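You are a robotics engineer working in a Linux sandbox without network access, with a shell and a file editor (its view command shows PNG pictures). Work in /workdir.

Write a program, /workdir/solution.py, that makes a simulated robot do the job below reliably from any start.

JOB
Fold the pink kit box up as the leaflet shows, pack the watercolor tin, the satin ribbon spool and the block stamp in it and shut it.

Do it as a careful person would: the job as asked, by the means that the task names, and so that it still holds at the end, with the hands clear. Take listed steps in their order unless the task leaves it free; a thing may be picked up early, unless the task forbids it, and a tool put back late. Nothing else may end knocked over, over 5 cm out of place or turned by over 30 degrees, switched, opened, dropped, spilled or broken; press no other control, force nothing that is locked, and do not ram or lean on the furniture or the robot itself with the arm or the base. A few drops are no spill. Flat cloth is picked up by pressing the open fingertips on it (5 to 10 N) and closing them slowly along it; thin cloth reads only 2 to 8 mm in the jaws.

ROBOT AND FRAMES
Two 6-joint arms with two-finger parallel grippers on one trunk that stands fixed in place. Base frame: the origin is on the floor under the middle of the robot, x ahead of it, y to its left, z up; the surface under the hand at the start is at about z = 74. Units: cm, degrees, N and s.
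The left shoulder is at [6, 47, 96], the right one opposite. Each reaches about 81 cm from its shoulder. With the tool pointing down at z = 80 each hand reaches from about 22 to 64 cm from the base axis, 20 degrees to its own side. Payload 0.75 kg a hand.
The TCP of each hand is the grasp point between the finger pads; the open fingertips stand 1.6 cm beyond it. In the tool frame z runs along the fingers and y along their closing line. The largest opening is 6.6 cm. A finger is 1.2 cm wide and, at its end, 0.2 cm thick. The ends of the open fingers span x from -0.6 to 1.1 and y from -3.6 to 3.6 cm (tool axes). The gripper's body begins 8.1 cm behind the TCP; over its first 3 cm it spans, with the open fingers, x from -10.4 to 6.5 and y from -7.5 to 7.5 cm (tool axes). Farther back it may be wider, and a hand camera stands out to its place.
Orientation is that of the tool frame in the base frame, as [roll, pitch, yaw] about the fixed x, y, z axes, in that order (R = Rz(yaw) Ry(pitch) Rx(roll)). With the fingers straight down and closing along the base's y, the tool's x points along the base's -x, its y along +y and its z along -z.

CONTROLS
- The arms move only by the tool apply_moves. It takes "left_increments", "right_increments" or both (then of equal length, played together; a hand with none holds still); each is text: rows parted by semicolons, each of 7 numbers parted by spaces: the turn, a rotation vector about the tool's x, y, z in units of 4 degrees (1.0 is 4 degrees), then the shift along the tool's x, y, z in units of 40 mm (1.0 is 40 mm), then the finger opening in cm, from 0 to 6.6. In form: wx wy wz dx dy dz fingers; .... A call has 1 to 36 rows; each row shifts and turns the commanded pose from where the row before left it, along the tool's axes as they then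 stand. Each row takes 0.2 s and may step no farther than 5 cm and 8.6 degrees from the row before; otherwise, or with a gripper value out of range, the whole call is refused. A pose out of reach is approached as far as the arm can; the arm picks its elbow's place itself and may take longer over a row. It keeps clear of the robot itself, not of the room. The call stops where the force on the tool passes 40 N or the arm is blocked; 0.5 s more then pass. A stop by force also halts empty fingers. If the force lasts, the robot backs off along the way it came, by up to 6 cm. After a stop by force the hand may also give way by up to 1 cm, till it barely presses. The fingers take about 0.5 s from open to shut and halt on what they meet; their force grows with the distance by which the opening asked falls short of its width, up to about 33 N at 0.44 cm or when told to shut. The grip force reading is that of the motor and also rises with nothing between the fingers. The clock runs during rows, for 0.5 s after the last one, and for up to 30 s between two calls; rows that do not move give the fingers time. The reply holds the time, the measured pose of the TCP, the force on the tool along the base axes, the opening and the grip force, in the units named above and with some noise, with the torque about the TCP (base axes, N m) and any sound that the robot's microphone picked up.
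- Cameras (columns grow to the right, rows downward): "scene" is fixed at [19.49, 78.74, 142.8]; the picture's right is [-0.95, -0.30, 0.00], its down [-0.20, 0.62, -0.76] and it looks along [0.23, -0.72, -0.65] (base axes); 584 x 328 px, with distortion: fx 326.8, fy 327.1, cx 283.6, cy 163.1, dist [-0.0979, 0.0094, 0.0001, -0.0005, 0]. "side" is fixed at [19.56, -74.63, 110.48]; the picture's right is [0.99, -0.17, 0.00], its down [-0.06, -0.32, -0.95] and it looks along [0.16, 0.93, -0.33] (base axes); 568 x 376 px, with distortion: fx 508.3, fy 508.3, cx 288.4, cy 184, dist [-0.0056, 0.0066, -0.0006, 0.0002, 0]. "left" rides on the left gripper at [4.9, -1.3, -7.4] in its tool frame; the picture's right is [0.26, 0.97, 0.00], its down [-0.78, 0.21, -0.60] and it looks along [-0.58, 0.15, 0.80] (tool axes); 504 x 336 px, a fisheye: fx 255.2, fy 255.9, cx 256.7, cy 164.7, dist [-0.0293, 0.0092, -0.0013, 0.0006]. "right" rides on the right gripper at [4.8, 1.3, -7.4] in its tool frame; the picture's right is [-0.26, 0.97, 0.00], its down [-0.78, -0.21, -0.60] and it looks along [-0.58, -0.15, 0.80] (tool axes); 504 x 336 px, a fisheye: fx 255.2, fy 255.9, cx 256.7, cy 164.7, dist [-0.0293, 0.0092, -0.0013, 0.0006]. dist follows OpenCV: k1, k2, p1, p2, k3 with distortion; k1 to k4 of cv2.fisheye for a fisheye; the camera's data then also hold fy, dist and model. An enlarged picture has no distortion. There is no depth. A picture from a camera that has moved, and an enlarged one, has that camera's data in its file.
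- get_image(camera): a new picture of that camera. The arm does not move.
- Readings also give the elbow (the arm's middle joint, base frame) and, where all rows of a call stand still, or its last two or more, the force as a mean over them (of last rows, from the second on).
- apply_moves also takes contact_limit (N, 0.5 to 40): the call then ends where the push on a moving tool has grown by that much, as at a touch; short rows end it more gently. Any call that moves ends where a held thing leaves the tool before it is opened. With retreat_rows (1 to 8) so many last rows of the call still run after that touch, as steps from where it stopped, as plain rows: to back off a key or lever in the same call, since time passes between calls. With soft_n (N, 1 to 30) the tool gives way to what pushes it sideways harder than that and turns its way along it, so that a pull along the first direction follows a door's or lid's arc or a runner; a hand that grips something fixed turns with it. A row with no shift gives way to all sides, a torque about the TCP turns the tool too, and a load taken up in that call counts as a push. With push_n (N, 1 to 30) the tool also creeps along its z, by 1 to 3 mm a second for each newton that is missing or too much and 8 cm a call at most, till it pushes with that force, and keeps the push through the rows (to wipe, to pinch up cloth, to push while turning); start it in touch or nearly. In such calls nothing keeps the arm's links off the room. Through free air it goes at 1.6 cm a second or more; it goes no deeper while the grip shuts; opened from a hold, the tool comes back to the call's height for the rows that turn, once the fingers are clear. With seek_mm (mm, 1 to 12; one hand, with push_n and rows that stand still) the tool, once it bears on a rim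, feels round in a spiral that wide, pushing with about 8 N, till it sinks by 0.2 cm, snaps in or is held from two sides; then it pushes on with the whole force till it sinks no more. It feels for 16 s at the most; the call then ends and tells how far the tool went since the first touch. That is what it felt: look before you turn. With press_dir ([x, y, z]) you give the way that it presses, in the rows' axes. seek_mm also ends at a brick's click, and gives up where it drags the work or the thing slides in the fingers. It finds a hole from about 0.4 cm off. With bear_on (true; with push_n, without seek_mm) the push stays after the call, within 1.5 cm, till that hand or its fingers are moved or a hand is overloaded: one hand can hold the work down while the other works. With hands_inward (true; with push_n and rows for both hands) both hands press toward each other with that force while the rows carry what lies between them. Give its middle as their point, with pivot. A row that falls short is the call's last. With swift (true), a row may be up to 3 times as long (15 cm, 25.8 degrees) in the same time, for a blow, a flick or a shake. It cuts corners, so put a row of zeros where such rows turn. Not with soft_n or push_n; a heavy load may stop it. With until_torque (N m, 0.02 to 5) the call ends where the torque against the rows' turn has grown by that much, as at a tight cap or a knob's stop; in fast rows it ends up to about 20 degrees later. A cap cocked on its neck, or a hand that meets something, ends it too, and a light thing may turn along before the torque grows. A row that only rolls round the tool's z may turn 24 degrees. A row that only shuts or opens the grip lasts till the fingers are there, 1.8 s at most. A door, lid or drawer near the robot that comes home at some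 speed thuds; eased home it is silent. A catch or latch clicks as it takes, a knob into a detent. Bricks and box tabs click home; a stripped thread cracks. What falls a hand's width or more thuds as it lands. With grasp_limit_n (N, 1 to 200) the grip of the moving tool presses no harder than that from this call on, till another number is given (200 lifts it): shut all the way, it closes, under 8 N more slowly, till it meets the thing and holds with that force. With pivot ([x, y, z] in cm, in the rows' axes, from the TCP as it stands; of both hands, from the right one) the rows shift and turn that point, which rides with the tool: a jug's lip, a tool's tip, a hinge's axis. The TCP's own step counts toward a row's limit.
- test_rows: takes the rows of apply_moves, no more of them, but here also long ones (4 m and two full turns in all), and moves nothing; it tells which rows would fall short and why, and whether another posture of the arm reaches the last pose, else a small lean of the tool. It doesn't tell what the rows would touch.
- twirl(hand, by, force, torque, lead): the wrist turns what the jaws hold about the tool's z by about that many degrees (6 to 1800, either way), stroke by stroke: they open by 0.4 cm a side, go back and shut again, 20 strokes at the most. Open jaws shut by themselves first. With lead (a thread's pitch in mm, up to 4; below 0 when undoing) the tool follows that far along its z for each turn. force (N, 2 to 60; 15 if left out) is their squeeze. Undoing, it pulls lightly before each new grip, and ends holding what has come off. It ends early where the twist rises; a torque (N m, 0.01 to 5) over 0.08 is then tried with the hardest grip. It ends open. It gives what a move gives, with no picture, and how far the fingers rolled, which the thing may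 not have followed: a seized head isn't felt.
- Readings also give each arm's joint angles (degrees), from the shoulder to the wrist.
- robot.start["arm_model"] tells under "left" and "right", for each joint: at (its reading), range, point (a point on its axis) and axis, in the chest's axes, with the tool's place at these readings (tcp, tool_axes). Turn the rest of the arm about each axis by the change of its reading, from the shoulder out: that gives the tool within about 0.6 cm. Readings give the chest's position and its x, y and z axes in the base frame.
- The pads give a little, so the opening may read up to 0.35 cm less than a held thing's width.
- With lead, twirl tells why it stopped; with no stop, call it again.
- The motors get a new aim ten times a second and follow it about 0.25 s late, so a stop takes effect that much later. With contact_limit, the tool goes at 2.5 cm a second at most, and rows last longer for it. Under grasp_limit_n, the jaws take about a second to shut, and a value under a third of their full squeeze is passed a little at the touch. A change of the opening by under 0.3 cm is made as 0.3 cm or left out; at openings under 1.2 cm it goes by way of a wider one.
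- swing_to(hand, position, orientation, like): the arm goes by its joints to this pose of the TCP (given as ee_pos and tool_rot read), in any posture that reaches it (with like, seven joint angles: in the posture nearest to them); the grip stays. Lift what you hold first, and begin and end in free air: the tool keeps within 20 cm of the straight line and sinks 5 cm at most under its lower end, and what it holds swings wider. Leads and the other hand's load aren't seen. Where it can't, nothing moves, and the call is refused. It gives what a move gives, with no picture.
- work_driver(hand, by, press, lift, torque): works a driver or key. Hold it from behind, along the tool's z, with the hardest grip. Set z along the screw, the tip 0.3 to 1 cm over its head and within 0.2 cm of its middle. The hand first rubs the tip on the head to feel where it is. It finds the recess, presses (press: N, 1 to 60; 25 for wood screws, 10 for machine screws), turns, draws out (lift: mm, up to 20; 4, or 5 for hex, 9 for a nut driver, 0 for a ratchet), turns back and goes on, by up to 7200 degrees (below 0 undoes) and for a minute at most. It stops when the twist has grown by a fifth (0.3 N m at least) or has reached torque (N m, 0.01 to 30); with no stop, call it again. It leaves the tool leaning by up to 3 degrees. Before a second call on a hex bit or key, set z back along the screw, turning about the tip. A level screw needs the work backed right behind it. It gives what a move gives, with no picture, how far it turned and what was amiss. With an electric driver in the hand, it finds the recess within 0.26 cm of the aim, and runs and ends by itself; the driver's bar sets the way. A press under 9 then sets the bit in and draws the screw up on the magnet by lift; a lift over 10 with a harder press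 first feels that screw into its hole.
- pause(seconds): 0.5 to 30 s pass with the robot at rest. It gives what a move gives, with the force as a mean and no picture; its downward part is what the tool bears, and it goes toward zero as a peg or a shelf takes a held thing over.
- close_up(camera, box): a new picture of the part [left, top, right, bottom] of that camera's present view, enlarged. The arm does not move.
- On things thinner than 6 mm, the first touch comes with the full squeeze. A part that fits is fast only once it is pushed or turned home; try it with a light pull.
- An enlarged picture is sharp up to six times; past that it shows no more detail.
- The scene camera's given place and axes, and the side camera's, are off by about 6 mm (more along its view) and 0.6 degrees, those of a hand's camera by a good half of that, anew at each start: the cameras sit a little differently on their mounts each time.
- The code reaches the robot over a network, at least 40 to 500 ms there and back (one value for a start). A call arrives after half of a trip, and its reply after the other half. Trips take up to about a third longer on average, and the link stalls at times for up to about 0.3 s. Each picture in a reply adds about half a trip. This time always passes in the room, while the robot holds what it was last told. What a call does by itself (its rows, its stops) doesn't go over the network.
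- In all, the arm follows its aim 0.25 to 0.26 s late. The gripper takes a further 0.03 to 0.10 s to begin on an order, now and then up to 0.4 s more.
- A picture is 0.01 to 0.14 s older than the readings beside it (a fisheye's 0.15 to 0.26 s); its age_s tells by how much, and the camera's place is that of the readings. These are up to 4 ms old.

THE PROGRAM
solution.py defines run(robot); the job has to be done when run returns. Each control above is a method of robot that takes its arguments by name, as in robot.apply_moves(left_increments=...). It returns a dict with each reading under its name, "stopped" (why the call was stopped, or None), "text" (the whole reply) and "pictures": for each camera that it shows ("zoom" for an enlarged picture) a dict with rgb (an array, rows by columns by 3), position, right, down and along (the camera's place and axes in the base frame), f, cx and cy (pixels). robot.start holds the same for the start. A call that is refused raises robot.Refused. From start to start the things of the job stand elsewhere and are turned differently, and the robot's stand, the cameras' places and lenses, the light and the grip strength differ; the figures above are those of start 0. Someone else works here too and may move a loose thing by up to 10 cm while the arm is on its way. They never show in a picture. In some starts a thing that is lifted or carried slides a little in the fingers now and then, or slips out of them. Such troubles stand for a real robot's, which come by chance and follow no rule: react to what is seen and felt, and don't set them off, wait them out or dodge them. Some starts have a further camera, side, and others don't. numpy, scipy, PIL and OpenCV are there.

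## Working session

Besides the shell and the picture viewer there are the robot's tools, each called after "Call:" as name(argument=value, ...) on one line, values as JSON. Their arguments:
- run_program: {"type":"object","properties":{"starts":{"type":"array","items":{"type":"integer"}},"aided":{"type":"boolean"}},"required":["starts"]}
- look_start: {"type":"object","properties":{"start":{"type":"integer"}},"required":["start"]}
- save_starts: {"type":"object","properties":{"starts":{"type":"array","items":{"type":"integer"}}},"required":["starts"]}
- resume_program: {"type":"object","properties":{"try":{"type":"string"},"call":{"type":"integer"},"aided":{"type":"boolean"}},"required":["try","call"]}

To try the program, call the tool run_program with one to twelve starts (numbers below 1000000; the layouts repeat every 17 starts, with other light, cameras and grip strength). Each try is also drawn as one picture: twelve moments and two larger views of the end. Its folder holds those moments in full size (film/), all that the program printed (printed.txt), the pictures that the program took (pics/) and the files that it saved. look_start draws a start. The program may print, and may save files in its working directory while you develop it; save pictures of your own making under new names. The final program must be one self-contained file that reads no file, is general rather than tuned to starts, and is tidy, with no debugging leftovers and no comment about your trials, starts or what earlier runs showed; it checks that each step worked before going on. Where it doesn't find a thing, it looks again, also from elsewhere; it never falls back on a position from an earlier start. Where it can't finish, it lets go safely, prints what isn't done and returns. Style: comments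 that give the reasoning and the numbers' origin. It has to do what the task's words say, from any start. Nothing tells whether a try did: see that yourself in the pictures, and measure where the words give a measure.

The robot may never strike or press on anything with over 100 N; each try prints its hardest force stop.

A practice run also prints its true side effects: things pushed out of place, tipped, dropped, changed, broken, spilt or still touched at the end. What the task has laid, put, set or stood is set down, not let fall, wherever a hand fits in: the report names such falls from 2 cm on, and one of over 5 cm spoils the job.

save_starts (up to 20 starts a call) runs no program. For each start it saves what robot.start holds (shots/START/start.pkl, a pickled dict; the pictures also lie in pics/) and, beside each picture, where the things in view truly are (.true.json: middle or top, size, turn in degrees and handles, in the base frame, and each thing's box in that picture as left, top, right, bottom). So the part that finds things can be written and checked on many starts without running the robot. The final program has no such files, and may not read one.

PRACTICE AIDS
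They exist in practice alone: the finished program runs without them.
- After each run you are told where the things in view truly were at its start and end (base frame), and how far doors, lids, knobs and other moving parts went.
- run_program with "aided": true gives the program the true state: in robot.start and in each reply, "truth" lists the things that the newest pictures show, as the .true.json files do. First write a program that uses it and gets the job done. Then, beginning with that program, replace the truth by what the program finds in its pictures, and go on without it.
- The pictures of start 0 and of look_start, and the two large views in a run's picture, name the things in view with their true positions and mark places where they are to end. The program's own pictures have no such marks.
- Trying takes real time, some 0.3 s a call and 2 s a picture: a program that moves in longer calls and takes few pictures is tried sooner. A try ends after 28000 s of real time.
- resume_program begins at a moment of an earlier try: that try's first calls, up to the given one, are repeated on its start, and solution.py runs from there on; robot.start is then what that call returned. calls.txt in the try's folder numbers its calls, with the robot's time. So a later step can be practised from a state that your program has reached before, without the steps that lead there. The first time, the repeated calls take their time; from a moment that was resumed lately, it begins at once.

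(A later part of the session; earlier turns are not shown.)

Call:
run_program(starts=[34,36,38,39,42,43,46,47,50,35], aided=true)

```text
start 34: the program ran to its end; ended at 1337 s after 570 calls; force stops 2, the hardest at 40 N; side effects: none; picture: runs/082_start34/film.png
truly, at the start (base frame, cm): pink kit box middle [34.3, 12.3, 74.1], turned 0.0 degrees; watercolor tin middle [30.4, -16.0, 74.8], turned 59.0 degrees; pink kit box inside top [34.3, 12.5, 74.3], turned 0.0 degrees; satin ribbon spool middle [50.9, -9.7, 74.8], turned -133.0 degrees; block stamp middle [52.4, -24.3, 74.8], turned -85.0 degrees; pink kit box left side middle [22.5, 12.3, 74.1], turned to -0.0 degrees (shut 90.0, open 0.0); pink kit box left front ear middle [22.5, 2.0, 74.1], turned to -0.0 degrees (shut 90.0, open 0.0); pink kit box front wall middle [34.3, 1.5, 74.1], turned to -0.0 degrees (shut 90.0, open 0.0); pink kit box wall top middle [34.3, -2.0, 74.1], turned to -0.0 degrees (shut 90.0, open 0.0); pink kit box inner wall middle [34.3, -5.5, 74.1], turned to -0.0 degrees (shut 90.0, open 0.0); pink kit box left back ear middle [22.5, 22.6, 74.1], turned to 0.0 degrees (shut 90.0, open 0.0); pink kit box back wall middle [34.3, 23.1, 74.1], turned to -0.0 degrees (shut 90.0, open 0.0); pink kit box right side middle [46.1, 12.3, 74.1], turned to -0.0 degrees (shut 90.0, open 0.0); pink kit box right front ear middle [46.1, 2.0, 74.1], turned to -0.0 degrees (shut 90.0, open 0.0); pink kit box right back ear middle [46.1, 22.6, 74.1], turned to 0.0 degrees (shut 90.0, open 0.0); pink kit box left lid wing middle [23.7, 33.8, 74.1], turned to 0.0 degrees (shut 90.0, open 0.0)
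truly, at the end (base frame, cm): pink kit box middle [37.3, 4.5, 74.2], turned -7.0 degrees; watercolor tin middle [41.1, -27.8, 74.8], turned 30.0 degrees; pink kit box inside top [37.3, 4.6, 74.3], turned -7.0 degrees; satin ribbon spool middle [47.4, -35.7, 74.8], turned -133.0 degrees; block stamp middle [52.4, -24.3, 74.8], turned -85.0 degrees; pink kit box left lid wing middle [29.3, 27.0, 74.2], turned to 0.0 degrees (shut 90.0, open 0.0); pink kit box wall top middle [35.9, -7.4, 79.2], turned to 33.5 degrees (shut 90.0, open 0.0); pink kit box lid middle [39.8, 25.4, 74.1], turned to 0.0 degrees (shut 90.0, open 0.0); pink kit box left back ear middle [28.0, 15.2, 77.3], turned to -40.5 degrees (shut 90.0, open 0.0); pink kit box lid flap middle [41.0, 35.2, 74.2], turned to 0.0 degrees (shut 90.0, open 0.0); pink kit box inner wall middle [36.2, -4.6, 80.7], turned to 75.2 degrees (shut 90.0, open 0.0); pink kit box front wall middle [36.1, -5.3, 76.5], turned to 47.7 degrees (shut 90.0, open 0.0); pink kit box back wall middle [38.6, 15.2, 74.1], turned to -0.0 degrees (shut 90.0, open 0.0); pink kit box left front ear middle [30.8, -2.2, 77.2], turned to 88.3 degrees (shut 90.0, open 0.0); pink kit box right front ear middle [42.0, -3.6, 77.2], turned to 88.3 degrees (shut 90.0, open 0.0); pink kit box right lid wing middle [50.4, 24.5, 74.2], turned to 0.0 degrees (shut 90.0, open 0.0)
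truly, parts that move: pink kit box left side turns from 90 (shut) to 0 (open) degrees: -0 at the start, -0 to 159.6 on the way, 91.4 at the end; pink kit box left front ear turns from 90 (shut) to 0 (open) degrees: -0 at the start, -73.3 to 153.1 on the way, 88.3 at the end; pink kit box front wall turns from 90 (shut) to 0 (open) degrees: -0 at the start, -0.1 to 90.5 on the way, 47.7 at the end; pink kit box wall top turns from 90 (shut) to 0 (open) degrees: -0 at the start, -0 to 58.8 on the way, 33.5 at the end; pink kit box inner wall turns from 90 (shut) to 0 (open) degrees: -0 at the start, -0 to 137.7 on the way, 75.2 at the end; pink kit box left back ear turns from 90 (shut) to 0 (open) degrees: 0 at the start, -73.2 to 0 on the way, -40.5 at the end; pink kit box back wall turns from 90 (shut) to 0 (open) degrees: -0 at the start, -0.1 to 8.1 on the way, -0 at the end; pink kit box right side turns from 90 (shut) to 0 (open) degrees: -0 at the start, -0 to 160.2 on the way, 91.4 at the end

start 36: the program ran to its end; ended at 968 s after 480 calls; force stops 0; side effects: none; picture: runs/082_start36/film.png
truly, at the start (base frame, cm): pink kit box middle [40.9, 20.8, 74.1], turned 12.0 degrees; watercolor tin middle [52.5, -16.2, 74.8], turned -168.0 degrees; pink kit box inside top [40.9, 21.0, 74.3], turned 12.0 degrees; satin ribbon spool middle [45.8, -6.5, 74.8], turned 116.0 degrees; block stamp middle [63.5, 11.0, 74.8], turned -95.0 degrees; pink kit box inner wall middle [44.5, 3.4, 74.1], turned to -0.0 degrees (shut 90.0, open 0.0); pink kit box left front ear middle [31.4, 8.4, 74.1], turned to -0.0 degrees (shut 90.0, open 0.0); pink kit box back wall middle [38.8, 31.4, 74.1], turned to -0.0 degrees (shut 90.0, open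 0.0); pink kit box wall top middle [43.8, 6.8, 74.1], turned to -0.0 degrees (shut 90.0, open 0.0); pink kit box right side middle [52.5, 23.2, 74.1], turned to -0.0 degrees (shut 90.0, open 0.0); pink kit box left side middle [29.3, 18.4, 74.1], turned to -0.0 degrees (shut 90.0, open 0.0); pink kit box right back ear middle [50.4, 33.2, 74.1], turned to 0.0 degrees (shut 90.0, open 0.0); pink kit box left back ear middle [27.3, 28.5, 74.1], turned to 0.0 degrees (shut 90.0, open 0.0); pink kit box front wall middle [43.1, 10.2, 74.1], turned to -0.0 degrees (shut 90.0, open 0.0); pink kit box lid middle [36.7, 41.5, 74.1], turned to -0.0 degrees (shut 90.0, open 0.0); pink kit box right front ear middle [54.5, 13.1, 74.1], turned to -0.0 degrees (shut 90.0, open 0.0)
truly, at the end (base frame, cm): pink kit box middle [39.6, -3.6, 74.1], turned 0.0 degrees; watercolor tin middle [36.9, -3.5, 75.1], turned -91.0 degrees; pink kit box inside top [39.6, -3.4, 74.3], turned 0.0 degrees; satin ribbon spool middle [42.2, -0.2, 75.1], turned -175.0 degrees; block stamp middle [42.2, -6.1, 75.1], turned -91.0 degrees; pink kit box wall top middle [39.5, -10.9, 80.5], turned to 88.5 degrees (shut 90.0, open 0.0); pink kit box left front ear middle [33.9, -10.9, 77.2], turned to 89.6 degrees (shut 90.0, open 0.0); pink kit box front wall middle [39.5, -11.3, 77.3], turned to 89.6 degrees (shut 90.0, open 0.0); pink kit box inner wall middle [39.5, -10.6, 77.4], turned to 90.8 degrees (shut 90.0, open 0.0); pink kit box lid flap middle [39.5, -10.1, 77.6], turned to 87.2 degrees (shut 90.0, open 0.0); pink kit box right front ear middle [45.1, -11.0, 77.2], turned to 89.6 degrees (shut 90.0, open 0.0); pink kit box lid middle [39.6, -2.9, 80.3], turned to 92.7 degrees (shut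 90.0, open 0.0); pink kit box left lid wing middle [31.5, -3.1, 78.0], turned to 93.4 degrees (shut 90.0, open 0.0); pink kit box left side middle [31.0, -3.5, 77.3], turned to 91.0 degrees (shut 90.0, open 0.0); pink kit box right lid wing middle [47.7, -3.3, 78.0], turned to 92.5 degrees (shut 90.0, open 0.0); pink kit box right side middle [48.1, -3.6, 77.3], turned to 91.2 degrees (shut 90.0, open 0.0)
truly, parts that move: pink kit box inner wall turns from 90 (shut) to 0 (open) degrees: -0 at the start, -0 to 110 on the way, 90.8 at the end; pink kit box left front ear turns from 90 (shut) to 0 (open) degrees: -0 at the start, -77.2 to 154 on the way, 89.6 at the end; pink kit box back wall turns from 90 (shut) to 0 (open) degrees: -0 at the start, -1.9 to 90.4 on the way, 88 at the end; pink kit box wall top turns from 90 (shut) to 0 (open) degrees: -0 at the start, -0 to 96.9 on the way, 88.5 at the end; pink kit box right side turns from 90 (shut) to 0 (open) degrees: -0 at the start, -0 to 161 on the way, 91.2 at the end; pink kit box left side turns from 90 (shut) to 0 (open) degrees: -0 at the start, -0.1 to 160.9 on the way, 91 at the end; pink kit box right back ear turns from 90 (shut) to 0 (open) degrees: 0 at the start, -77.5 to 153.6 on the way, 89.5 at the end; pink kit box left back ear turns from 90 (shut) to 0 (open) degrees: 0 at the start, -77.2 to 156.2 on the way, 89.5 at the end

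start 38: the program ran to its end; ended at 869 s after 437 calls; force stops 0; side effects: none; picture: runs/082_start38/film.png
truly, at the start (base frame, cm): pink kit box middle [40.0, 17.1, 74.1], turned -1.0 degrees; watercolor tin middle [35.5, -28.4, 74.8], turned -122.0 degrees; pink kit box inside top [40.0, 17.3, 74.3], turned -1.0 degrees; satin ribbon spool middle [40.8, -12.3, 74.8], turned 35.0 degrees; block stamp middle [59.0, -21.4, 74.8], turned 18.0 degrees; pink kit box left front ear middle [28.0, 7.0, 74.1], turned to -0.0 degrees (shut 90.0, open 0.0); pink kit box front wall middle [39.8, 6.3, 74.1], turned to -0.0 degrees (shut 90.0, open 0.0); pink kit box left side middle [28.2, 17.3, 74.1], turned to -0.0 degrees (shut 90.0, open 0.0); pink kit box wall top middle [39.7, 2.8, 74.1], turned to -0.0 degrees (shut 90.0, open 0.0); pink kit box inner wall middle [39.7, -0.7, 74.1], turned to -0.0 degrees (shut 90.0, open 0.0); pink kit box left back ear middle [28.4, 27.6, 74.1], turned to 0.0 degrees (shut 90.0, open 0.0); pink kit box right front ear middle [51.6, 6.6, 74.1], turned to -0.0 degrees (shut 90.0, open 0.0); pink kit box back wall middle [40.2, 27.9, 74.1], turned to -0.0 degrees (shut 90.0, open 0.0); pink kit box right side middle [51.8, 16.9, 74.1], turned to -0.0 degrees (shut 90.0, open 0.0); pink kit box right back ear middle [52.0, 27.1, 74.1], turned to 0.0 degrees (shut 90.0, open 0.0); pink kit box left lid wing middle [29.8, 38.8, 74.1], turned to 0.0 degrees (shut 90.0, open 0.0)
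truly, at the end (base frame, cm): pink kit box middle [38.8, -3.4, 74.1], turned 1.0 degrees; watercolor tin middle [36.5, -3.1, 75.1], turned -89.0 degrees; pink kit box inside top [38.8, -3.3, 74.3], turned 1.0 degrees; satin ribbon spool middle [41.6, 0.0, 75.1], turned 105.0 degrees; block stamp middle [42.2, -5.9, 75.1], turned 91.0 degrees; pink kit box wall top middle [38.9, -10.8, 80.5], turned to 88.6 degrees (shut 90.0, open 0.0); pink kit box front wall middle [38.9, -11.1, 77.3], turned to 89.6 degrees (shut 90.0, open 0.0); pink kit box lid flap middle [38.9, -10.0, 77.8], turned to 87.9 degrees (shut 90.0, open 0.0); pink kit box inner wall middle [38.9, -10.4, 77.4], turned to 90.7 degrees (shut 90.0, open 0.0); pink kit box lid middle [38.8, -2.7, 80.4], turned to 92.0 degrees (shut 90.0, open 0.0); pink kit box left lid wing middle [30.8, -3.2, 78.1], turned to 95.1 degrees (shut 90.0, open 0.0); pink kit box left side middle [30.2, -3.5, 77.3], turned to 91.2 degrees (shut 90.0, open 0.0); pink kit box right lid wing middle [47.0, -3.0, 78.1], turned to 90.9 degrees (shut 90.0, open 0.0); pink kit box right side middle [47.4, -3.3, 77.3], turned to 91.1 degrees (shut 90.0, open 0.0); pink kit box left back ear middle [33.1, 3.8, 77.2], turned to 89.5 degrees (shut 90.0, open 0.0); pink kit box back wall middle [38.7, 4.3, 77.3], turned to 88.0 degrees (shut 90.0, open 0.0)
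truly, parts that move: pink kit box left front ear turns from 90 (shut) to 0 (open) degrees: -0 at the start, -74.2 to 155.7 on the way, 89.6 at the end; pink kit box front wall turns from 90 (shut) to 0 (open) degrees: -0 at the start, -0.1 to 90.4 on the way, 89.6 at the end; pink kit box left side turns from 90 (shut) to 0 (open) degrees: -0 at the start, -0 to 159.9 on the way, 91.2 at the end; pink kit box wall top turns from 90 (shut) to 0 (open) degrees: -0 at the start, -0 to 97.1 on the way, 88.6 at the end; pink kit box inner wall turns from 90 (shut) to 0 (open) degrees: -0 at the start, -0 to 109.4 on the way, 90.7 at the end; pink kit box left back ear turns from 90 (shut) to 0 (open) degrees: 0 at the start, -74.1 to 153.5 on the way, 89.5 at the end; pink kit box right front ear turns from 90 (shut) to 0 (open) degrees: -0 at the start, -75.9 to 151.7 on the way, 89.6 at the end; pink kit box back wall turns from 90 (shut) to 0 (open) degrees: -0 at the start, -1.9 to 90.4 on the way, 88 at the end

start 39: the program ran to its end; ended at 893 s after 432 calls; force stops 0; side effects: none; picture: runs/082_start39/film.png
truly, at the start (base frame, cm): pink kit box middle [38.0, 11.0, 74.1], turned 1.0 degrees; watercolor tin middle [38.4, -21.9, 74.8], turned 172.0 degrees; pink kit box inside top [38.0, 11.2, 74.3], turned 1.0 degrees; satin ribbon spool middle [53.6, -11.0, 74.8], turned -19.0 degrees; block stamp middle [56.0, -22.8, 74.8], turned -151.0 degrees; pink kit box inner wall middle [38.3, -6.8, 74.1], turned to -0.0 degrees (shut 90.0, open 0.0); pink kit box left side middle [26.2, 10.8, 74.1], turned to -0.0 degrees (shut 90.0, open 0.0); pink kit box wall top middle [38.3, -3.3, 74.1], turned to -0.0 degrees (shut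 90.0, open 0.0); pink kit box back wall middle [37.8, 21.8, 74.1], turned to -0.0 degrees (shut 90.0, open 0.0); pink kit box left back ear middle [26.0, 21.0, 74.1], turned to 0.0 degrees (shut 90.0, open 0.0); pink kit box left front ear middle [26.4, 0.5, 74.1], turned to -0.0 degrees (shut 90.0, open 0.0); pink kit box front wall middle [38.2, 0.2, 74.1], turned to -0.0 degrees (shut 90.0, open 0.0); pink kit box right side middle [49.8, 11.2, 74.1], turned to -0.0 degrees (shut 90.0, open 0.0); pink kit box right front ear middle [50.0, 1.0, 74.1], turned to -0.0 degrees (shut 90.0, open 0.0); pink kit box right back ear middle [49.6, 21.5, 74.1], turned to 0.0 degrees (shut 90.0, open 0.0); pink kit box lid middle [37.6, 32.1, 74.1], turned to 0.0 degrees (shut 90.0, open 0.0)
truly, at the end (base frame, cm): pink kit box middle [39.9, -4.8, 74.1], turned 1.0 degrees; watercolor tin middle [37.3, -4.8, 75.1], turned -89.0 degrees; satin ribbon spool middle [42.7, -1.6, 75.1], turned 51.0 degrees; block stamp middle [43.0, -7.6, 75.1], turned -89.0 degrees; pink kit box wall top middle [40.1, -12.2, 80.5], turned to 85.4 degrees (shut 90.0, open 0.0); pink kit box front wall middle [40.1, -12.5, 77.3], turned to 89.6 degrees (shut 90.0, open 0.0); pink kit box inner wall middle [40.1, -11.8, 77.4], turned to 93.9 degrees (shut 90.0, open 0.0); pink kit box lid flap middle [40.1, -11.3, 77.6], turned to 87.2 degrees (shut 90.0, open 0.0); pink kit box lid middle [39.9, -4.1, 80.4], turned to 92.7 degrees (shut 90.0, open 0.0); pink kit box left lid wing middle [31.8, -4.6, 78.0], turned to 92.8 degrees (shut 90.0, open 0.0); pink kit box left side middle [31.3, -5.0, 77.3], turned to 90.3 degrees (shut 90.0, open 0.0); pink kit box right lid wing middle [47.8, -4.3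, 78.0], turned to 98.3 degrees (shut 90.0, open 0.0); pink kit box right side middle [48.5, -4.7, 77.3], turned to 91.1 degrees (shut 90.0, open 0.0); pink kit box left back ear middle [34.1, 2.4, 77.3], turned to 89.5 degrees (shut 90.0, open 0.0); pink kit box back wall middle [39.8, 2.9, 77.3], turned to 88.1 degrees (shut 90.0, open 0.0); pink kit box right back ear middle [45.4, 2.6, 77.2], turned to 89.5 degrees (shut 90.0, open 0.0)
truly, parts that move: pink kit box inner wall turns from 90 (shut) to 0 (open) degrees: -0 at the start, -0 to 110.2 on the way, 93.9 at the end; pink kit box left side turns from 90 (shut) to 0 (open) degrees: -0 at the start, -0 to 160 on the way, 90.3 at the end; pink kit box wall top turns from 90 (shut) to 0 (open) degrees: -0 at the start, -0 to 97 on the way, 85.4 at the end; pink kit box back wall turns from 90 (shut) to 0 (open) degrees: -0 at the start, -1.9 to 90.4 on the way, 88.1 at the end; pink kit box left back ear turns from 90 (shut) to 0 (open) degrees: 0 at the start, -74.2 to 149.4 on the way, 89.5 at the end; pink kit box left front ear turns from 90 (shut) to 0 (open) degrees: -0 at the start, -74.3 to 153.8 on the way, 89.6 at the end; pink kit box front wall turns from 90 (shut) to 0 (open) degrees: -0 at the start, -0.1 to 90.4 on the way, 89.6 at the end; pink kit box right side turns from 90 (shut) to 0 (open) degrees: -0 at the start, -0 to 160.6 on the way, 91.1 at the end

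start 42: the program ran to its end; ended at 894 s after 442 calls; force stops 0; side effects: none; picture: runs/082_start42/film.png
truly, at the start (base frame, cm): pink kit box middle [44.2, 10.5, 74.1], turned -7.0 degrees; watercolor tin middle [56.1, -33.9, 74.8], turned -48.0 degrees; pink kit box inside top [44.2, 10.7, 74.3], turned -7.0 degrees; satin ribbon spool middle [58.5, -19.9, 74.8], turned -115.0 degrees; block stamp middle [41.5, -21.3, 74.8], turned 42.0 degrees; pink kit box left side middle [32.4, 12.0, 74.1], turned to -0.0 degrees (shut 90.0, open 0.0); pink kit box left front ear middle [31.1, 1.9, 74.1], turned to -0.0 degrees (shut 90.0, open 0.0); pink kit box front wall middle [42.8, -0.2, 74.1], turned to -0.0 degrees (shut 90.0, open 0.0); pink kit box left back ear middle [33.8, 22.2, 74.1], turned to 0.0 degrees (shut 90.0, open 0.0); pink kit box wall top middle [42.3, -3.7, 74.1], turned to -0.0 degrees (shut 90.0, open 0.0); pink kit box inner wall middle [41.9, -7.1, 74.1], turned to -0.0 degrees (shut 90.0, open 0.0); pink kit box back wall middle [45.5, 21.3, 74.1], turned to -0.0 degrees (shut 90.0, open 0.0); pink kit box right side middle [55.9, 9.0, 74.1], turned to -0.0 degrees (shut 90.0, open 0.0); pink kit box right front ear middle [54.5, -1.2, 74.1], turned to -0.0 degrees (shut 90.0, open 0.0); pink kit box left lid wing middle [36.4, 33.2, 74.1], turned to 0.0 degrees (shut 90.0, open 0.0); pink kit box right back ear middle [57.2, 19.2, 74.1], turned to 0.0 degrees (shut 90.0, open 0.0)
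truly, at the end (base frame, cm): pink kit box middle [39.4, -3.6, 74.1], turned 0.0 degrees; watercolor tin middle [37.0, -3.4, 75.1], turned 90.0 degrees; pink kit box inside top [39.4, -3.4, 74.3], turned 0.0 degrees; satin ribbon spool middle [42.0, -0.4, 75.1], turned -40.0 degrees; block stamp middle [42.2, -6.2, 75.1], turned 90.0 degrees; pink kit box wall top middle [39.5, -10.9, 80.5], turned to 88.7 degrees (shut 90.0, open 0.0); pink kit box left front ear middle [33.8, -11.0, 77.3], turned to 89.6 degrees (shut 90.0, open 0.0); pink kit box front wall middle [39.5, -11.3, 77.3], turned to 89.6 degrees (shut 90.0, open 0.0); pink kit box inner wall middle [39.5, -10.6, 77.4], turned to 90.7 degrees (shut 90.0, open 0.0); pink kit box lid flap middle [39.5, -10.1, 77.7], turned to 87.6 degrees (shut 90.0, open 0.0); pink kit box right front ear middle [45.1, -10.9, 77.2], turned to 89.6 degrees (shut 90.0, open 0.0); pink kit box lid middle [39.4, -2.9, 80.4], turned to 92.3 degrees (shut 90.0, open 0.0); pink kit box left lid wing middle [31.4, -3.3, 78.0], turned to 93.6 degrees (shut 90.0, open 0.0); pink kit box left side middle [30.8, -3.6, 77.3], turned to 90.8 degrees (shut 90.0, open 0.0); pink kit box right lid wing middle [47.6, -3.2, 78.0], turned to 89.6 degrees (shut 90.0, open 0.0); pink kit box right side middle [48.0, -3.5, 77.3], turned to 91.0 degrees (shut 90.0, open 0.0)
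truly, parts that move: pink kit box left side turns from 90 (shut) to 0 (open) degrees: -0 at the start, -0.1 to 160.1 on the way, 90.8 at the end; pink kit box left front ear turns from 90 (shut) to 0 (open) degrees: -0 at the start, -74.9 to 152 on the way, 89.6 at the end; pink kit box front wall turns from 90 (shut) to 0 (open) degrees: -0 at the start, -0.1 to 90.4 on the way, 89.6 at the end; pink kit box left back ear turns from 90 (shut) to 0 (open) degrees: 0 at the start, -74.4 to 150.3 on the way, 89.5 at the end; pink kit box wall top turns from 90 (shut) to 0 (open) degrees: -0 at the start, -0 to 97.4 on the way, 88.7 at the end; pink kit box inner wall turns from 90 (shut) to 0 (open) degrees: -0 at the start, -0 to 110.6 on the way, 90.7 at the end; pink kit box back wall turns from 90 (shut) to 0 (open) degrees: -0 at the start, -1.9 to 90.4 on the way, 88 at the end; pink kit box right side turns from 90 (shut) to 0 (open) degrees: -0 at the start, -0 to 160.5 on the way, 91 at the end

start 43: the program ran to its end; ended at 903 s after 448 calls; force stops 0; side effects: none; picture: runs/082_start43/film.png
truly, at the start (base frame, cm): pink kit box middle [38.5, 2.1, 74.1], turned -38.0 degrees; watercolor tin middle [35.9, -26.5, 74.8], turned -33.0 degrees; pink kit box inside top [38.6, 2.2, 74.3], turned -38.0 degrees; satin ribbon spool middle [51.9, -19.0, 74.8], turned -34.0 degrees; block stamp middle [49.0, -33.3, 74.8], turned 159.0 degrees; pink kit box left front ear middle [22.9, 1.4, 74.1], turned to -0.0 degrees (shut 90.0, open 0.0); pink kit box front wall middle [31.7, -6.4, 74.1], turned to -0.0 degrees (shut 90.0, open 0.0); pink kit box left side middle [29.2, 9.4, 74.1], turned to -0.0 degrees (shut 90.0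, open 0.0); pink kit box wall top middle [29.6, -9.1, 74.1], turned to -0.0 degrees (shut 90.0, open 0.0); pink kit box inner wall middle [27.4, -11.8, 74.1], turned to -0.0 degrees (shut 90.0, open 0.0); pink kit box left back ear middle [35.6, 17.5, 74.1], turned to 0.0 degrees (shut 90.0, open 0.0); pink kit box right front ear middle [41.3, -13.3, 74.1], turned to -0.0 degrees (shut 90.0, open 0.0); pink kit box back wall middle [45.2, 10.6, 74.1], turned to -0.0 degrees (shut 90.0, open 0.0); pink kit box right side middle [47.7, -5.3, 74.1], turned to -0.0 degrees (shut 90.0, open 0.0); pink kit box right back ear middle [54.1, 2.8, 74.1], turned to 0.0 degrees (shut 90.0, open 0.0); pink kit box left lid wing middle [43.6, 25.5, 74.1], turned to 0.0 degrees (shut 90.0, open 0.0)
truly, at the end (base frame, cm): pink kit box middle [39.5, -3.1, 74.1], turned 1.0 degrees; watercolor tin middle [36.9, -2.8, 75.1], turned 91.0 degrees; pink kit box inside top [39.5, -2.9, 74.3], turned 1.0 degrees; satin ribbon spool middle [42.4, 0.5, 75.1], turned 37.0 degrees; block stamp middle [42.6, -5.7, 75.1], turned -89.0 degrees; pink kit box wall top middle [39.6, -10.4, 80.5], turned to 86.8 degrees (shut 90.0, open 0.0); pink kit box left front ear middle [33.9, -10.5, 77.2], turned to 89.6 degrees (shut 90.0, open 0.0); pink kit box front wall middle [39.6, -10.8, 77.3], turned to 89.6 degrees (shut 90.0, open 0.0); pink kit box inner wall middle [39.6, -10.0, 77.4], turned to 92.6 degrees (shut 90.0, open 0.0); pink kit box lid flap middle [39.6, -9.6, 77.6], turned to 87.3 degrees (shut 90.0, open 0.0); pink kit box right front ear middle [45.2, -10.3, 77.2], turned to 89.6 degrees (shut 90.0, open 0.0); pink kit box lid middle [39.5, -2.4, 80.4], turned to 92.6 degrees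 (shut 90.0, open 0.0); pink kit box left lid wing middle [31.4, -2.8, 78.0], turned to 93.3 degrees (shut 90.0, open 0.0); pink kit box left side middle [30.9, -3.2, 77.3], turned to 91.2 degrees (shut 90.0, open 0.0); pink kit box right lid wing middle [47.6, -2.6, 78.0], turned to 91.3 degrees (shut 90.0, open 0.0); pink kit box right side middle [48.1, -3.0, 77.3], turned to 91.0 degrees (shut 90.0, open 0.0)
truly, parts that move: pink kit box left front ear turns from 90 (shut) to 0 (open) degrees: -0 at the start, -75.3 to 153.8 on the way, 89.6 at the end; pink kit box front wall turns from 90 (shut) to 0 (open) degrees: -0 at the start, -0 to 90.4 on the way, 89.6 at the end; pink kit box left side turns from 90 (shut) to 0 (open) degrees: -0 at the start, -0 to 160.3 on the way, 91.2 at the end; pink kit box wall top turns from 90 (shut) to 0 (open) degrees: -0 at the start, -0.1 to 97.2 on the way, 86.8 at the end; pink kit box inner wall turns from 90 (shut) to 0 (open) degrees: -0 at the start, -0 to 109.5 on the way, 92.6 at the end; pink kit box left back ear turns from 90 (shut) to 0 (open) degrees: 0 at the start, -75.3 to 154.9 on the way, 89.5 at the end; pink kit box right front ear turns from 90 (shut) to 0 (open) degrees: -0 at the start, -76 to 153.3 on the way, 89.6 at the end; pink kit box back wall turns from 90 (shut) to 0 (open) degrees: -0 at the start, -1.9 to 90.4 on the way, 88 at the end

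start 46: the program ran to its end; ended at 567 s after 322 calls; force stops 1, the hardest at 40 N; side effects: kit box is still touched; kit box inner is still touched; picture: runs/082_start46/film.png
truly, at the start (base frame, cm): pink kit box middle [39.3, 3.6, 74.1], turned 22.0 degrees; watercolor tin middle [32.8, -27.0, 74.8], turned -84.0 degrees; pink kit box inside top [39.2, 3.8, 74.3], turned 22.0 degrees; satin ribbon spool middle [48.8, -31.2, 74.8], turned -88.0 degrees; block stamp middle [56.1, -22.3, 74.8], turned -140.0 degrees; pink kit box back wall middle [35.1, 13.6, 74.1], turned to -0.0 degrees (shut 90.0, open 0.0); pink kit box left side middle [28.3, -0.9, 74.1], turned to -0.0 degrees (shut 90.0, open 0.0); pink kit box left back ear middle [24.4, 8.6, 74.1], turned to 0.0 degrees (shut 90.0, open 0.0); pink kit box front wall middle [43.4, -6.4, 74.1], turned to -0.0 degrees (shut 90.0, open 0.0); pink kit box right side middle [50.2, 8.1, 74.1], turned to -0.0 degrees (shut 90.0, open 0.0); pink kit box right back ear middle [46.3, 17.6, 74.1], turned to 0.0 degrees (shut 90.0, open 0.0); pink kit box left front ear middle [32.3, -10.4, 74.1], turned to -0.0 degrees (shut 90.0, open 0.0); pink kit box lid middle [31.2, 23.1, 74.1], turned to -0.0 degrees (shut 90.0, open 0.0); pink kit box wall top middle [44.7, -9.6, 74.1], turned to -0.0 degrees (shut 90.0, open 0.0); pink kit box left lid wing middle [21.3, 19.4, 74.1], turned to 0.0 degrees (shut 90.0, open 0.0); pink kit box right front ear middle [54.1, -1.4, 74.1], turned to -0.0 degrees (shut 90.0, open 0.0)
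truly, at the end (base frame, cm): pink kit box middle [32.4, -22.5, 89.2], turned 64.0 degrees; watercolor tin middle [32.8, -27.0, 74.8], turned -84.0 degrees; satin ribbon spool middle [48.8, -31.2, 74.8], turned -88.0 degrees; block stamp middle [56.1, -22.3, 74.8], turned -140.0 degrees; pink kit box front wall middle [33.8, -25.1, 97.7], turned to 76.1 degrees (shut 90.0, open 0.0); pink kit box inner wall middle [30.5, -23.4, 97.3], turned to 87.1 degrees (shut 90.0, open 0.0); pink kit box right front ear middle [35.7, -19.7, 98.0], turned to 89.2 degrees (shut 90.0, open 0.0); pink kit box wall top middle [31.5, -24.5, 100.1], turned to 33.0 degrees (shut 90.0, open 0.0); pink kit box left front ear middle [31.0, -29.6, 95.7], turned to 89.2 degrees (shut 90.0, open 0.0); pink kit box right side middle [33.6, -14.1, 92.8], turned to 91.5 degrees (shut 90.0, open 0.0); pink kit box left side middle [26.3, -29.2, 89.3], turned to 91.7 degrees (shut 90.0, open 0.0); pink kit box back wall middle [27.2, -18.0, 80.9], turned to 9.0 degrees (shut 90.0, open 0.0); pink kit box right back ear middle [30.1, -8.6, 85.6], turned to -41.1 degrees (shut 90.0, open 0.0); pink kit box left back ear middle [21.3, -26.2, 81.0], turned to -22.3 degrees (shut 90.0, open 0.0); pink kit box lid middle [20.8, -13.4, 74.3], turned to 6.2 degrees (shut 90.0, open 0.0); pink kit box right lid wing middle [25.0, -3.9, 76.3], turned to 1.5 degrees (shut 90.0, open 0.0)
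truly, parts that move: pink kit box back wall turns from 90 (shut) to 0 (open) degrees: -0 at the start, -1.8 to 12.7 on the way, 9 at the end; pink kit box left side turns from 90 (shut) to 0 (open) degrees: -0 at the start, -0 to 160.4 on the way, 91.7 at the end; pink kit box left back ear turns from 90 (shut) to 0 (open) degrees: 0 at the start, -75.3 to 0.5 on the way, -22.3 at the end; pink kit box front wall turns from 90 (shut) to 0 (open) degrees: -0 at the start, -0.1 to 90.5 on the way, 76.1 at the end; pink kit box right side turns from 90 (shut) to 0 (open) degrees: -0 at the start, -0 to 160.5 on the way, 91.5 at the end; pink kit box right back ear turns from 90 (shut) to 0 (open) degrees: 0 at the start, -74.3 to 0.7 on the way, -41.1 at the end; pink kit box left front ear turns from 90 (shut) to 0 (open) degrees: -0 at the start, -75.9 to 153.2 on the way, 89.2 at the end; pink kit box lid turns from 90 (shut) to 0 (open) degrees: -0 at the start, -0.2 to 8.1 on the way, 6.2 at the end

start 47: the program ran to its end; ended at 1080 s after 555 calls; force stops 1, the hardest at 40 N; side effects: none; picture: runs/082_start47/film.png
truly, at the start (base frame, cm): pink kit box middle [44.8, 33.3, 74.1], turned 11.0 degrees; watercolor tin middle [46.3, 6.8, 74.8], turned -20.0 degrees; pink kit box inside top [44.8, 33.4, 74.3], turned 11.0 degrees; satin ribbon spool middle [40.3, -7.1, 74.8], turned 91.0 degrees; block stamp middle [64.2, 12.3, 74.8], turned -129.0 degrees; pink kit box back wall middle [42.8, 43.9, 74.1], turned to -0.0 degrees (shut 90.0, open 0.0); pink kit box lid middle [40.9, 54.0, 74.1], turned to 0.0 degrees (shut 90.0, open 0.0); pink kit box left back ear middle [31.4, 41.2, 74.1], turned to 0.0 degrees (shut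 90.0, open 0.0); pink kit box left lid wing middle [30.5, 52.4, 74.1], turned to 0.0 degrees (shut 90.0, open 0.0); pink kit box right back ear middle [54.5, 45.5, 74.1], turned to 0.0 degrees (shut 90.0, open 0.0); pink kit box left side middle [33.2, 31.1, 74.1], turned to -0.0 degrees (shut 90.0, open 0.0); pink kit box right lid wing middle [51.3, 56.3, 74.1], turned to 0.0 degrees (shut 90.0, open 0.0); pink kit box lid flap middle [39.1, 63.7, 74.1], turned to -0.0 degrees (shut 90.0, open 0.0); pink kit box right side middle [56.5, 35.5, 74.1], turned to -0.0 degrees (shut 90.0, open 0.0); pink kit box front wall middle [46.9, 22.6, 74.1], turned to -0.0 degrees (shut 90.0, open 0.0); pink kit box left front ear middle [35.2, 21.0, 74.1], turned to -0.0 degrees (shut 90.0, open 0.0)
truly, at the end (base frame, cm): pink kit box middle [39.0, -3.3, 74.1], turned 1.0 degrees; watercolor tin middle [36.3, -2.9, 75.1], turned -89.0 degrees; pink kit box inside top [39.0, -3.1, 74.3], turned 1.0 degrees; satin ribbon spool middle [41.7, 0.6, 75.1], turned 131.0 degrees; block stamp middle [42.0, -6.0, 75.1], turned -89.0 degrees; pink kit box wall top middle [39.1, -10.6, 80.5], turned to 83.8 degrees (shut 90.0, open 0.0); pink kit box left front ear middle [33.4, -10.7, 77.3], turned to 89.6 degrees (shut 90.0, open 0.0); pink kit box front wall middle [39.1, -10.9, 77.3], turned to 89.6 degrees (shut 90.0, open 0.0); pink kit box lid flap middle [39.1, -9.8, 77.7], turned to 87.8 degrees (shut 90.0, open 0.0); pink kit box inner wall middle [39.1, -10.2, 77.4], turned to 95.5 degrees (shut 90.0, open 0.0); pink kit box right front ear middle [44.7, -10.5, 77.3], turned to 89.6 degrees (shut 90.0, open 0.0); pink kit box lid middle [39.0, -2.5, 80.4], turned to 92.1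 degrees (shut 90.0, open 0.0); pink kit box left lid wing middle [30.8, -3.0, 78.1], turned to 90.8 degrees (shut 90.0, open 0.0); pink kit box left side middle [30.4, -3.3, 77.3], turned to 90.5 degrees (shut 90.0, open 0.0); pink kit box right lid wing middle [47.2, -2.8, 78.1], turned to 89.4 degrees (shut 90.0, open 0.0); pink kit box right side middle [47.6, -3.2, 77.3], turned to 90.8 degrees (shut 90.0, open 0.0)
truly, parts that move: pink kit box back wall turns from 90 (shut) to 0 (open) degrees: -0 at the start, -1.9 to 90.4 on the way, 88 at the end; pink kit box lid turns from 90 (shut) to 0 (open) degrees: 0 at the start, -2.1 to 92.1 on the way, 92.1 at the end; pink kit box left back ear turns from 90 (shut) to 0 (open) degrees: 0 at the start, -74.7 to 149.3 on the way, 89.5 at the end; pink kit box left lid wing turns from 90 (shut) to 0 (open) degrees: 0 at the start, 0 to 155.8 on the way, 90.8 at the end; pink kit box right back ear turns from 90 (shut) to 0 (open) degrees: 0 at the start, -75.4 to 151.2 on the way, 89.5 at the end; pink kit box left side turns from 90 (shut) to 0 (open) degrees: -0 at the start, -0 to 160.3 on the way, 90.5 at the end; pink kit box right lid wing turns from 90 (shut) to 0 (open) degrees: 0 at the start, 0 to 169.1 on the way, 89.4 at the end; pink kit box lid flap turns from 90 (shut) to 0 (open) degrees: -0 at the start, -0 to 101 on the way, 87.8 at the end

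start 50: the program ran to its end; ended at 859 s after 402 calls; force stops 0; side effects: none; picture: runs/082_start50/film.png
truly, at the start (base frame, cm): pink kit box middle [42.6, 11.2, 74.1], turned 21.0 degrees; watercolor tin middle [67.1, -13.6, 74.8], turned -52.0 degrees; pink kit box inside top [42.5, 11.4, 74.3], turned 21.0 degrees; satin ribbon spool middle [62.8, -27.3, 74.8], turned -5.0 degrees; block stamp middle [51.7, -21.3, 74.8], turned 140.0 degrees; pink kit box left side middle [31.6, 7.0, 74.1], turned to -0.0 degrees (shut 90.0, open 0.0); pink kit box left front ear middle [35.3, -2.6, 74.1], turned to -0.0 degrees (shut 90.0, open 0.0); pink kit box left back ear middle [27.9, 16.6, 74.1], turned to 0.0 degrees (shut 90.0, open 0.0); pink kit box front wall middle [46.5, 1.1, 74.1], turned to -0.0 degrees (shut 90.0, open 0.0); pink kit box back wall middle [38.7, 21.3, 74.1], turned to -0.0 degrees (shut 90.0, open 0.0); pink kit box wall top middle [47.7, -2.1, 74.1], turned to -0.0 degrees (shut 90.0, open 0.0); pink kit box inner wall middle [49.0, -5.4, 74.1], turned to -0.0 degrees (shut 90.0, open 0.0); pink kit box right side middle [53.6, 15.5, 74.1], turned to -0.0 degrees (shut 90.0, open 0.0); pink kit box left lid wing middle [25.0, 27.5, 74.1], turned to 0.0 degrees (shut 90.0, open 0.0); pink kit box right front ear middle [57.3, 5.9, 74.1], turned to -0.0 degrees (shut 90.0, open 0.0); pink kit box lid middle [35.0, 30.9, 74.1], turned to -0.0 degrees (shut 90.0, open 0.0)
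truly, at the end (base frame, cm): pink kit box middle [39.4, -3.4, 74.1], turned 1.0 degrees; watercolor tin middle [36.9, -3.2, 75.1], turned 91.0 degrees; pink kit box inside top [39.4, -3.3, 74.3], turned 1.0 degrees; satin ribbon spool middle [42.2, 0.1, 75.1], turned 66.0 degrees; block stamp middle [42.7, -6.0, 75.1], turned -89.0 degrees; pink kit box wall top middle [39.5, -10.8, 80.5], turned to 88.9 degrees (shut 90.0, open 0.0); pink kit box left front ear middle [33.8, -10.9, 77.3], turned to 89.6 degrees (shut 90.0, open 0.0); pink kit box front wall middle [39.5, -11.1, 77.3], turned to 89.6 degrees (shut 90.0, open 0.0); pink kit box inner wall middle [39.5, -10.4, 77.4], turned to 90.4 degrees (shut 90.0, open 0.0); pink kit box lid flap middle [39.5, -9.9, 77.5], turned to 86.9 degrees (shut 90.0, open 0.0); pink kit box right front ear middle [45.2, -10.7, 77.3], turned to 89.6 degrees (shut 90.0, open 0.0); pink kit box lid middle [39.4, -2.7, 80.3], turned to 93.0 degrees (shut 90.0, open 0.0); pink kit box left lid wing middle [31.3, -3.2, 77.9], turned to 94.2 degrees (shut 90.0, open 0.0); pink kit box left side middle [30.8, -3.6, 77.3], turned to 90.8 degrees (shut 90.0, open 0.0); pink kit box right lid wing middle [47.5, -2.9, 77.9], turned to 90.5 degrees (shut 90.0, open 0.0); pink kit box right side middle [48.0, -3.3, 77.3], turned to 90.5 degrees (shut 90.0, open 0.0)
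truly, parts that move: pink kit box left side turns from 90 (shut) to 0 (open) degrees: -0 at the start, -0 to 158.9 on the way, 90.8 at the end; pink kit box left front ear turns from 90 (shut) to 0 (open) degrees: -0 at the start, -71 to 152.7 on the way, 89.6 at the end; pink kit box left back ear turns from 90 (shut) to 0 (open) degrees: 0 at the start, -71 to 153.4 on the way, 89.5 at the end; pink kit box front wall turns from 90 (shut) to 0 (open) degrees: -0 at the start, -0.1 to 90.4 on the way, 89.6 at the end; pink kit box back wall turns from 90 (shut) to 0 (open) degrees: -0 at the start, -1.9 to 90.4 on the way, 88.1 at the end; pink kit box wall top turns from 90 (shut) to 0 (open) degrees: -0 at the start, -0 to 97 on the way, 88.9 at the end; pink kit box inner wall turns from 90 (shut) to 0 (open) degrees: -0 at the start, -0 to 109.7 on the way, 90.4 at the end; pink kit box right side turns from 90 (shut) to 0 (open) degrees: -0 at the start, -0 to 160.7 on the way, 90.5 at the end

start 35: the program ran to its end; ended at 906 s after 425 calls; force stops 0; side effects: none; picture: runs/082_start35/film.png
truly, at the start (base frame, cm): pink kit box middle [37.3, 11.4, 74.1], turned -25.0 degrees; watercolor tin middle [34.5, -20.7, 74.8], turned 73.0 degrees; pink kit box inside top [37.4, 11.6, 74.3], turned -25.0 degrees; satin ribbon spool middle [57.6, -26.6, 74.8], turned 1.0 degrees; block stamp middle [44.9, -19.5, 74.8], turned 173.0 degrees; pink kit box inner wall middle [29.9, -4.7, 74.1], turned to -0.0 degrees (shut 90.0, open 0.0); pink kit box right front ear middle [43.7, -2.8, 74.1], turned to -0.0 degrees (shut 90.0, open 0.0); pink kit box wall top middle [31.3, -1.6, 74.1], turned to -0.0 degrees (shut 90.0,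 open 0.0); pink kit box left front ear middle [22.3, 7.1, 74.1], turned to -0.0 degrees (shut 90.0, open 0.0); pink kit box front wall middle [32.8, 1.6, 74.1], turned to -0.0 degrees (shut 90.0, open 0.0); pink kit box left side middle [26.5, 16.4, 74.1], turned to -0.0 degrees (shut 90.0, open 0.0); pink kit box left back ear middle [30.9, 25.7, 74.1], turned to 0.0 degrees (shut 90.0, open 0.0); pink kit box right side middle [48.0, 6.5, 74.1], turned to -0.0 degrees (shut 90.0, open 0.0); pink kit box back wall middle [41.8, 21.3, 74.1], turned to -0.0 degrees (shut 90.0, open 0.0); pink kit box right back ear middle [52.3, 15.8, 74.1], turned to 0.0 degrees (shut 90.0, open 0.0)
truly, at the end (base frame, cm): pink kit box middle [39.1, -3.1, 74.1], turned 1.0 degrees; watercolor tin middle [36.3, -2.7, 75.1], turned 91.0 degrees; pink kit box inside top [39.1, -2.9, 74.3], turned 1.0 degrees; satin ribbon spool middle [41.8, 0.7, 75.1], turned 72.0 degrees; block stamp middle [42.0, -5.9, 75.1], turned -89.0 degrees; pink kit box wall top middle [39.2, -10.4, 80.5], turned to 89.4 degrees (shut 90.0, open 0.0); pink kit box left front ear middle [33.5, -10.5, 77.3], turned to 89.6 degrees (shut 90.0, open 0.0); pink kit box front wall middle [39.2, -10.8, 77.3], turned to 89.6 degrees (shut 90.0, open 0.0); pink kit box inner wall middle [39.2, -10.0, 77.3], turned to 90.0 degrees (shut 90.0, open 0.0); pink kit box lid flap middle [39.2, -9.6, 77.6], turned to 87.4 degrees (shut 90.0, open 0.0); pink kit box right front ear middle [44.9, -10.3, 77.3], turned to 89.6 degrees (shut 90.0, open 0.0); pink kit box lid middle [39.0, -2.4, 80.4], turned to 92.4 degrees (shut 90.0, open 0.0); pink kit box left lid wing middle [31.0, -2.8, 78.0], turned to 94.3 degrees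 (shut 90.0, open 0.0); pink kit box left side middle [30.4, -3.2, 77.3], turned to 89.9 degrees (shut 90.0, open 0.0); pink kit box right lid wing middle [47.1, -2.6, 78.0], turned to 93.2 degrees (shut 90.0, open 0.0); pink kit box right side middle [47.7, -2.9, 77.3], turned to 90.0 degrees (shut 90.0, open 0.0)
truly, parts that move: pink kit box inner wall turns from 90 (shut) to 0 (open) degrees: -0 at the start, -0 to 110.7 on the way, 90 at the end; pink kit box right front ear turns from 90 (shut) to 0 (open) degrees: -0 at the start, -76.9 to 153 on the way, 89.6 at the end; pink kit box wall top turns from 90 (shut) to 0 (open) degrees: -0 at the start, -0.1 to 98 on the way, 89.4 at the end; pink kit box left front ear turns from 90 (shut) to 0 (open) degrees: -0 at the start, -71.1 to 155 on the way, 89.6 at the end; pink kit box front wall turns from 90 (shut) to 0 (open) degrees: -0 at the start, -0.1 to 90.5 on the way, 89.6 at the end; pink kit box left side turns from 90 (shut) to 0 (open) degrees: -0 at the start, -0 to 158.9 on the way, 89.9 at the end; pink kit box left back ear turns from 90 (shut) to 0 (open) degrees: 0 at the start, -71.1 to 148.4 on the way, 89.5 at the end; pink kit box right side turns from 90 (shut) to 0 (open) degrees: -0 at the start, -0 to 160.7 on the way, 90 at the end
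```

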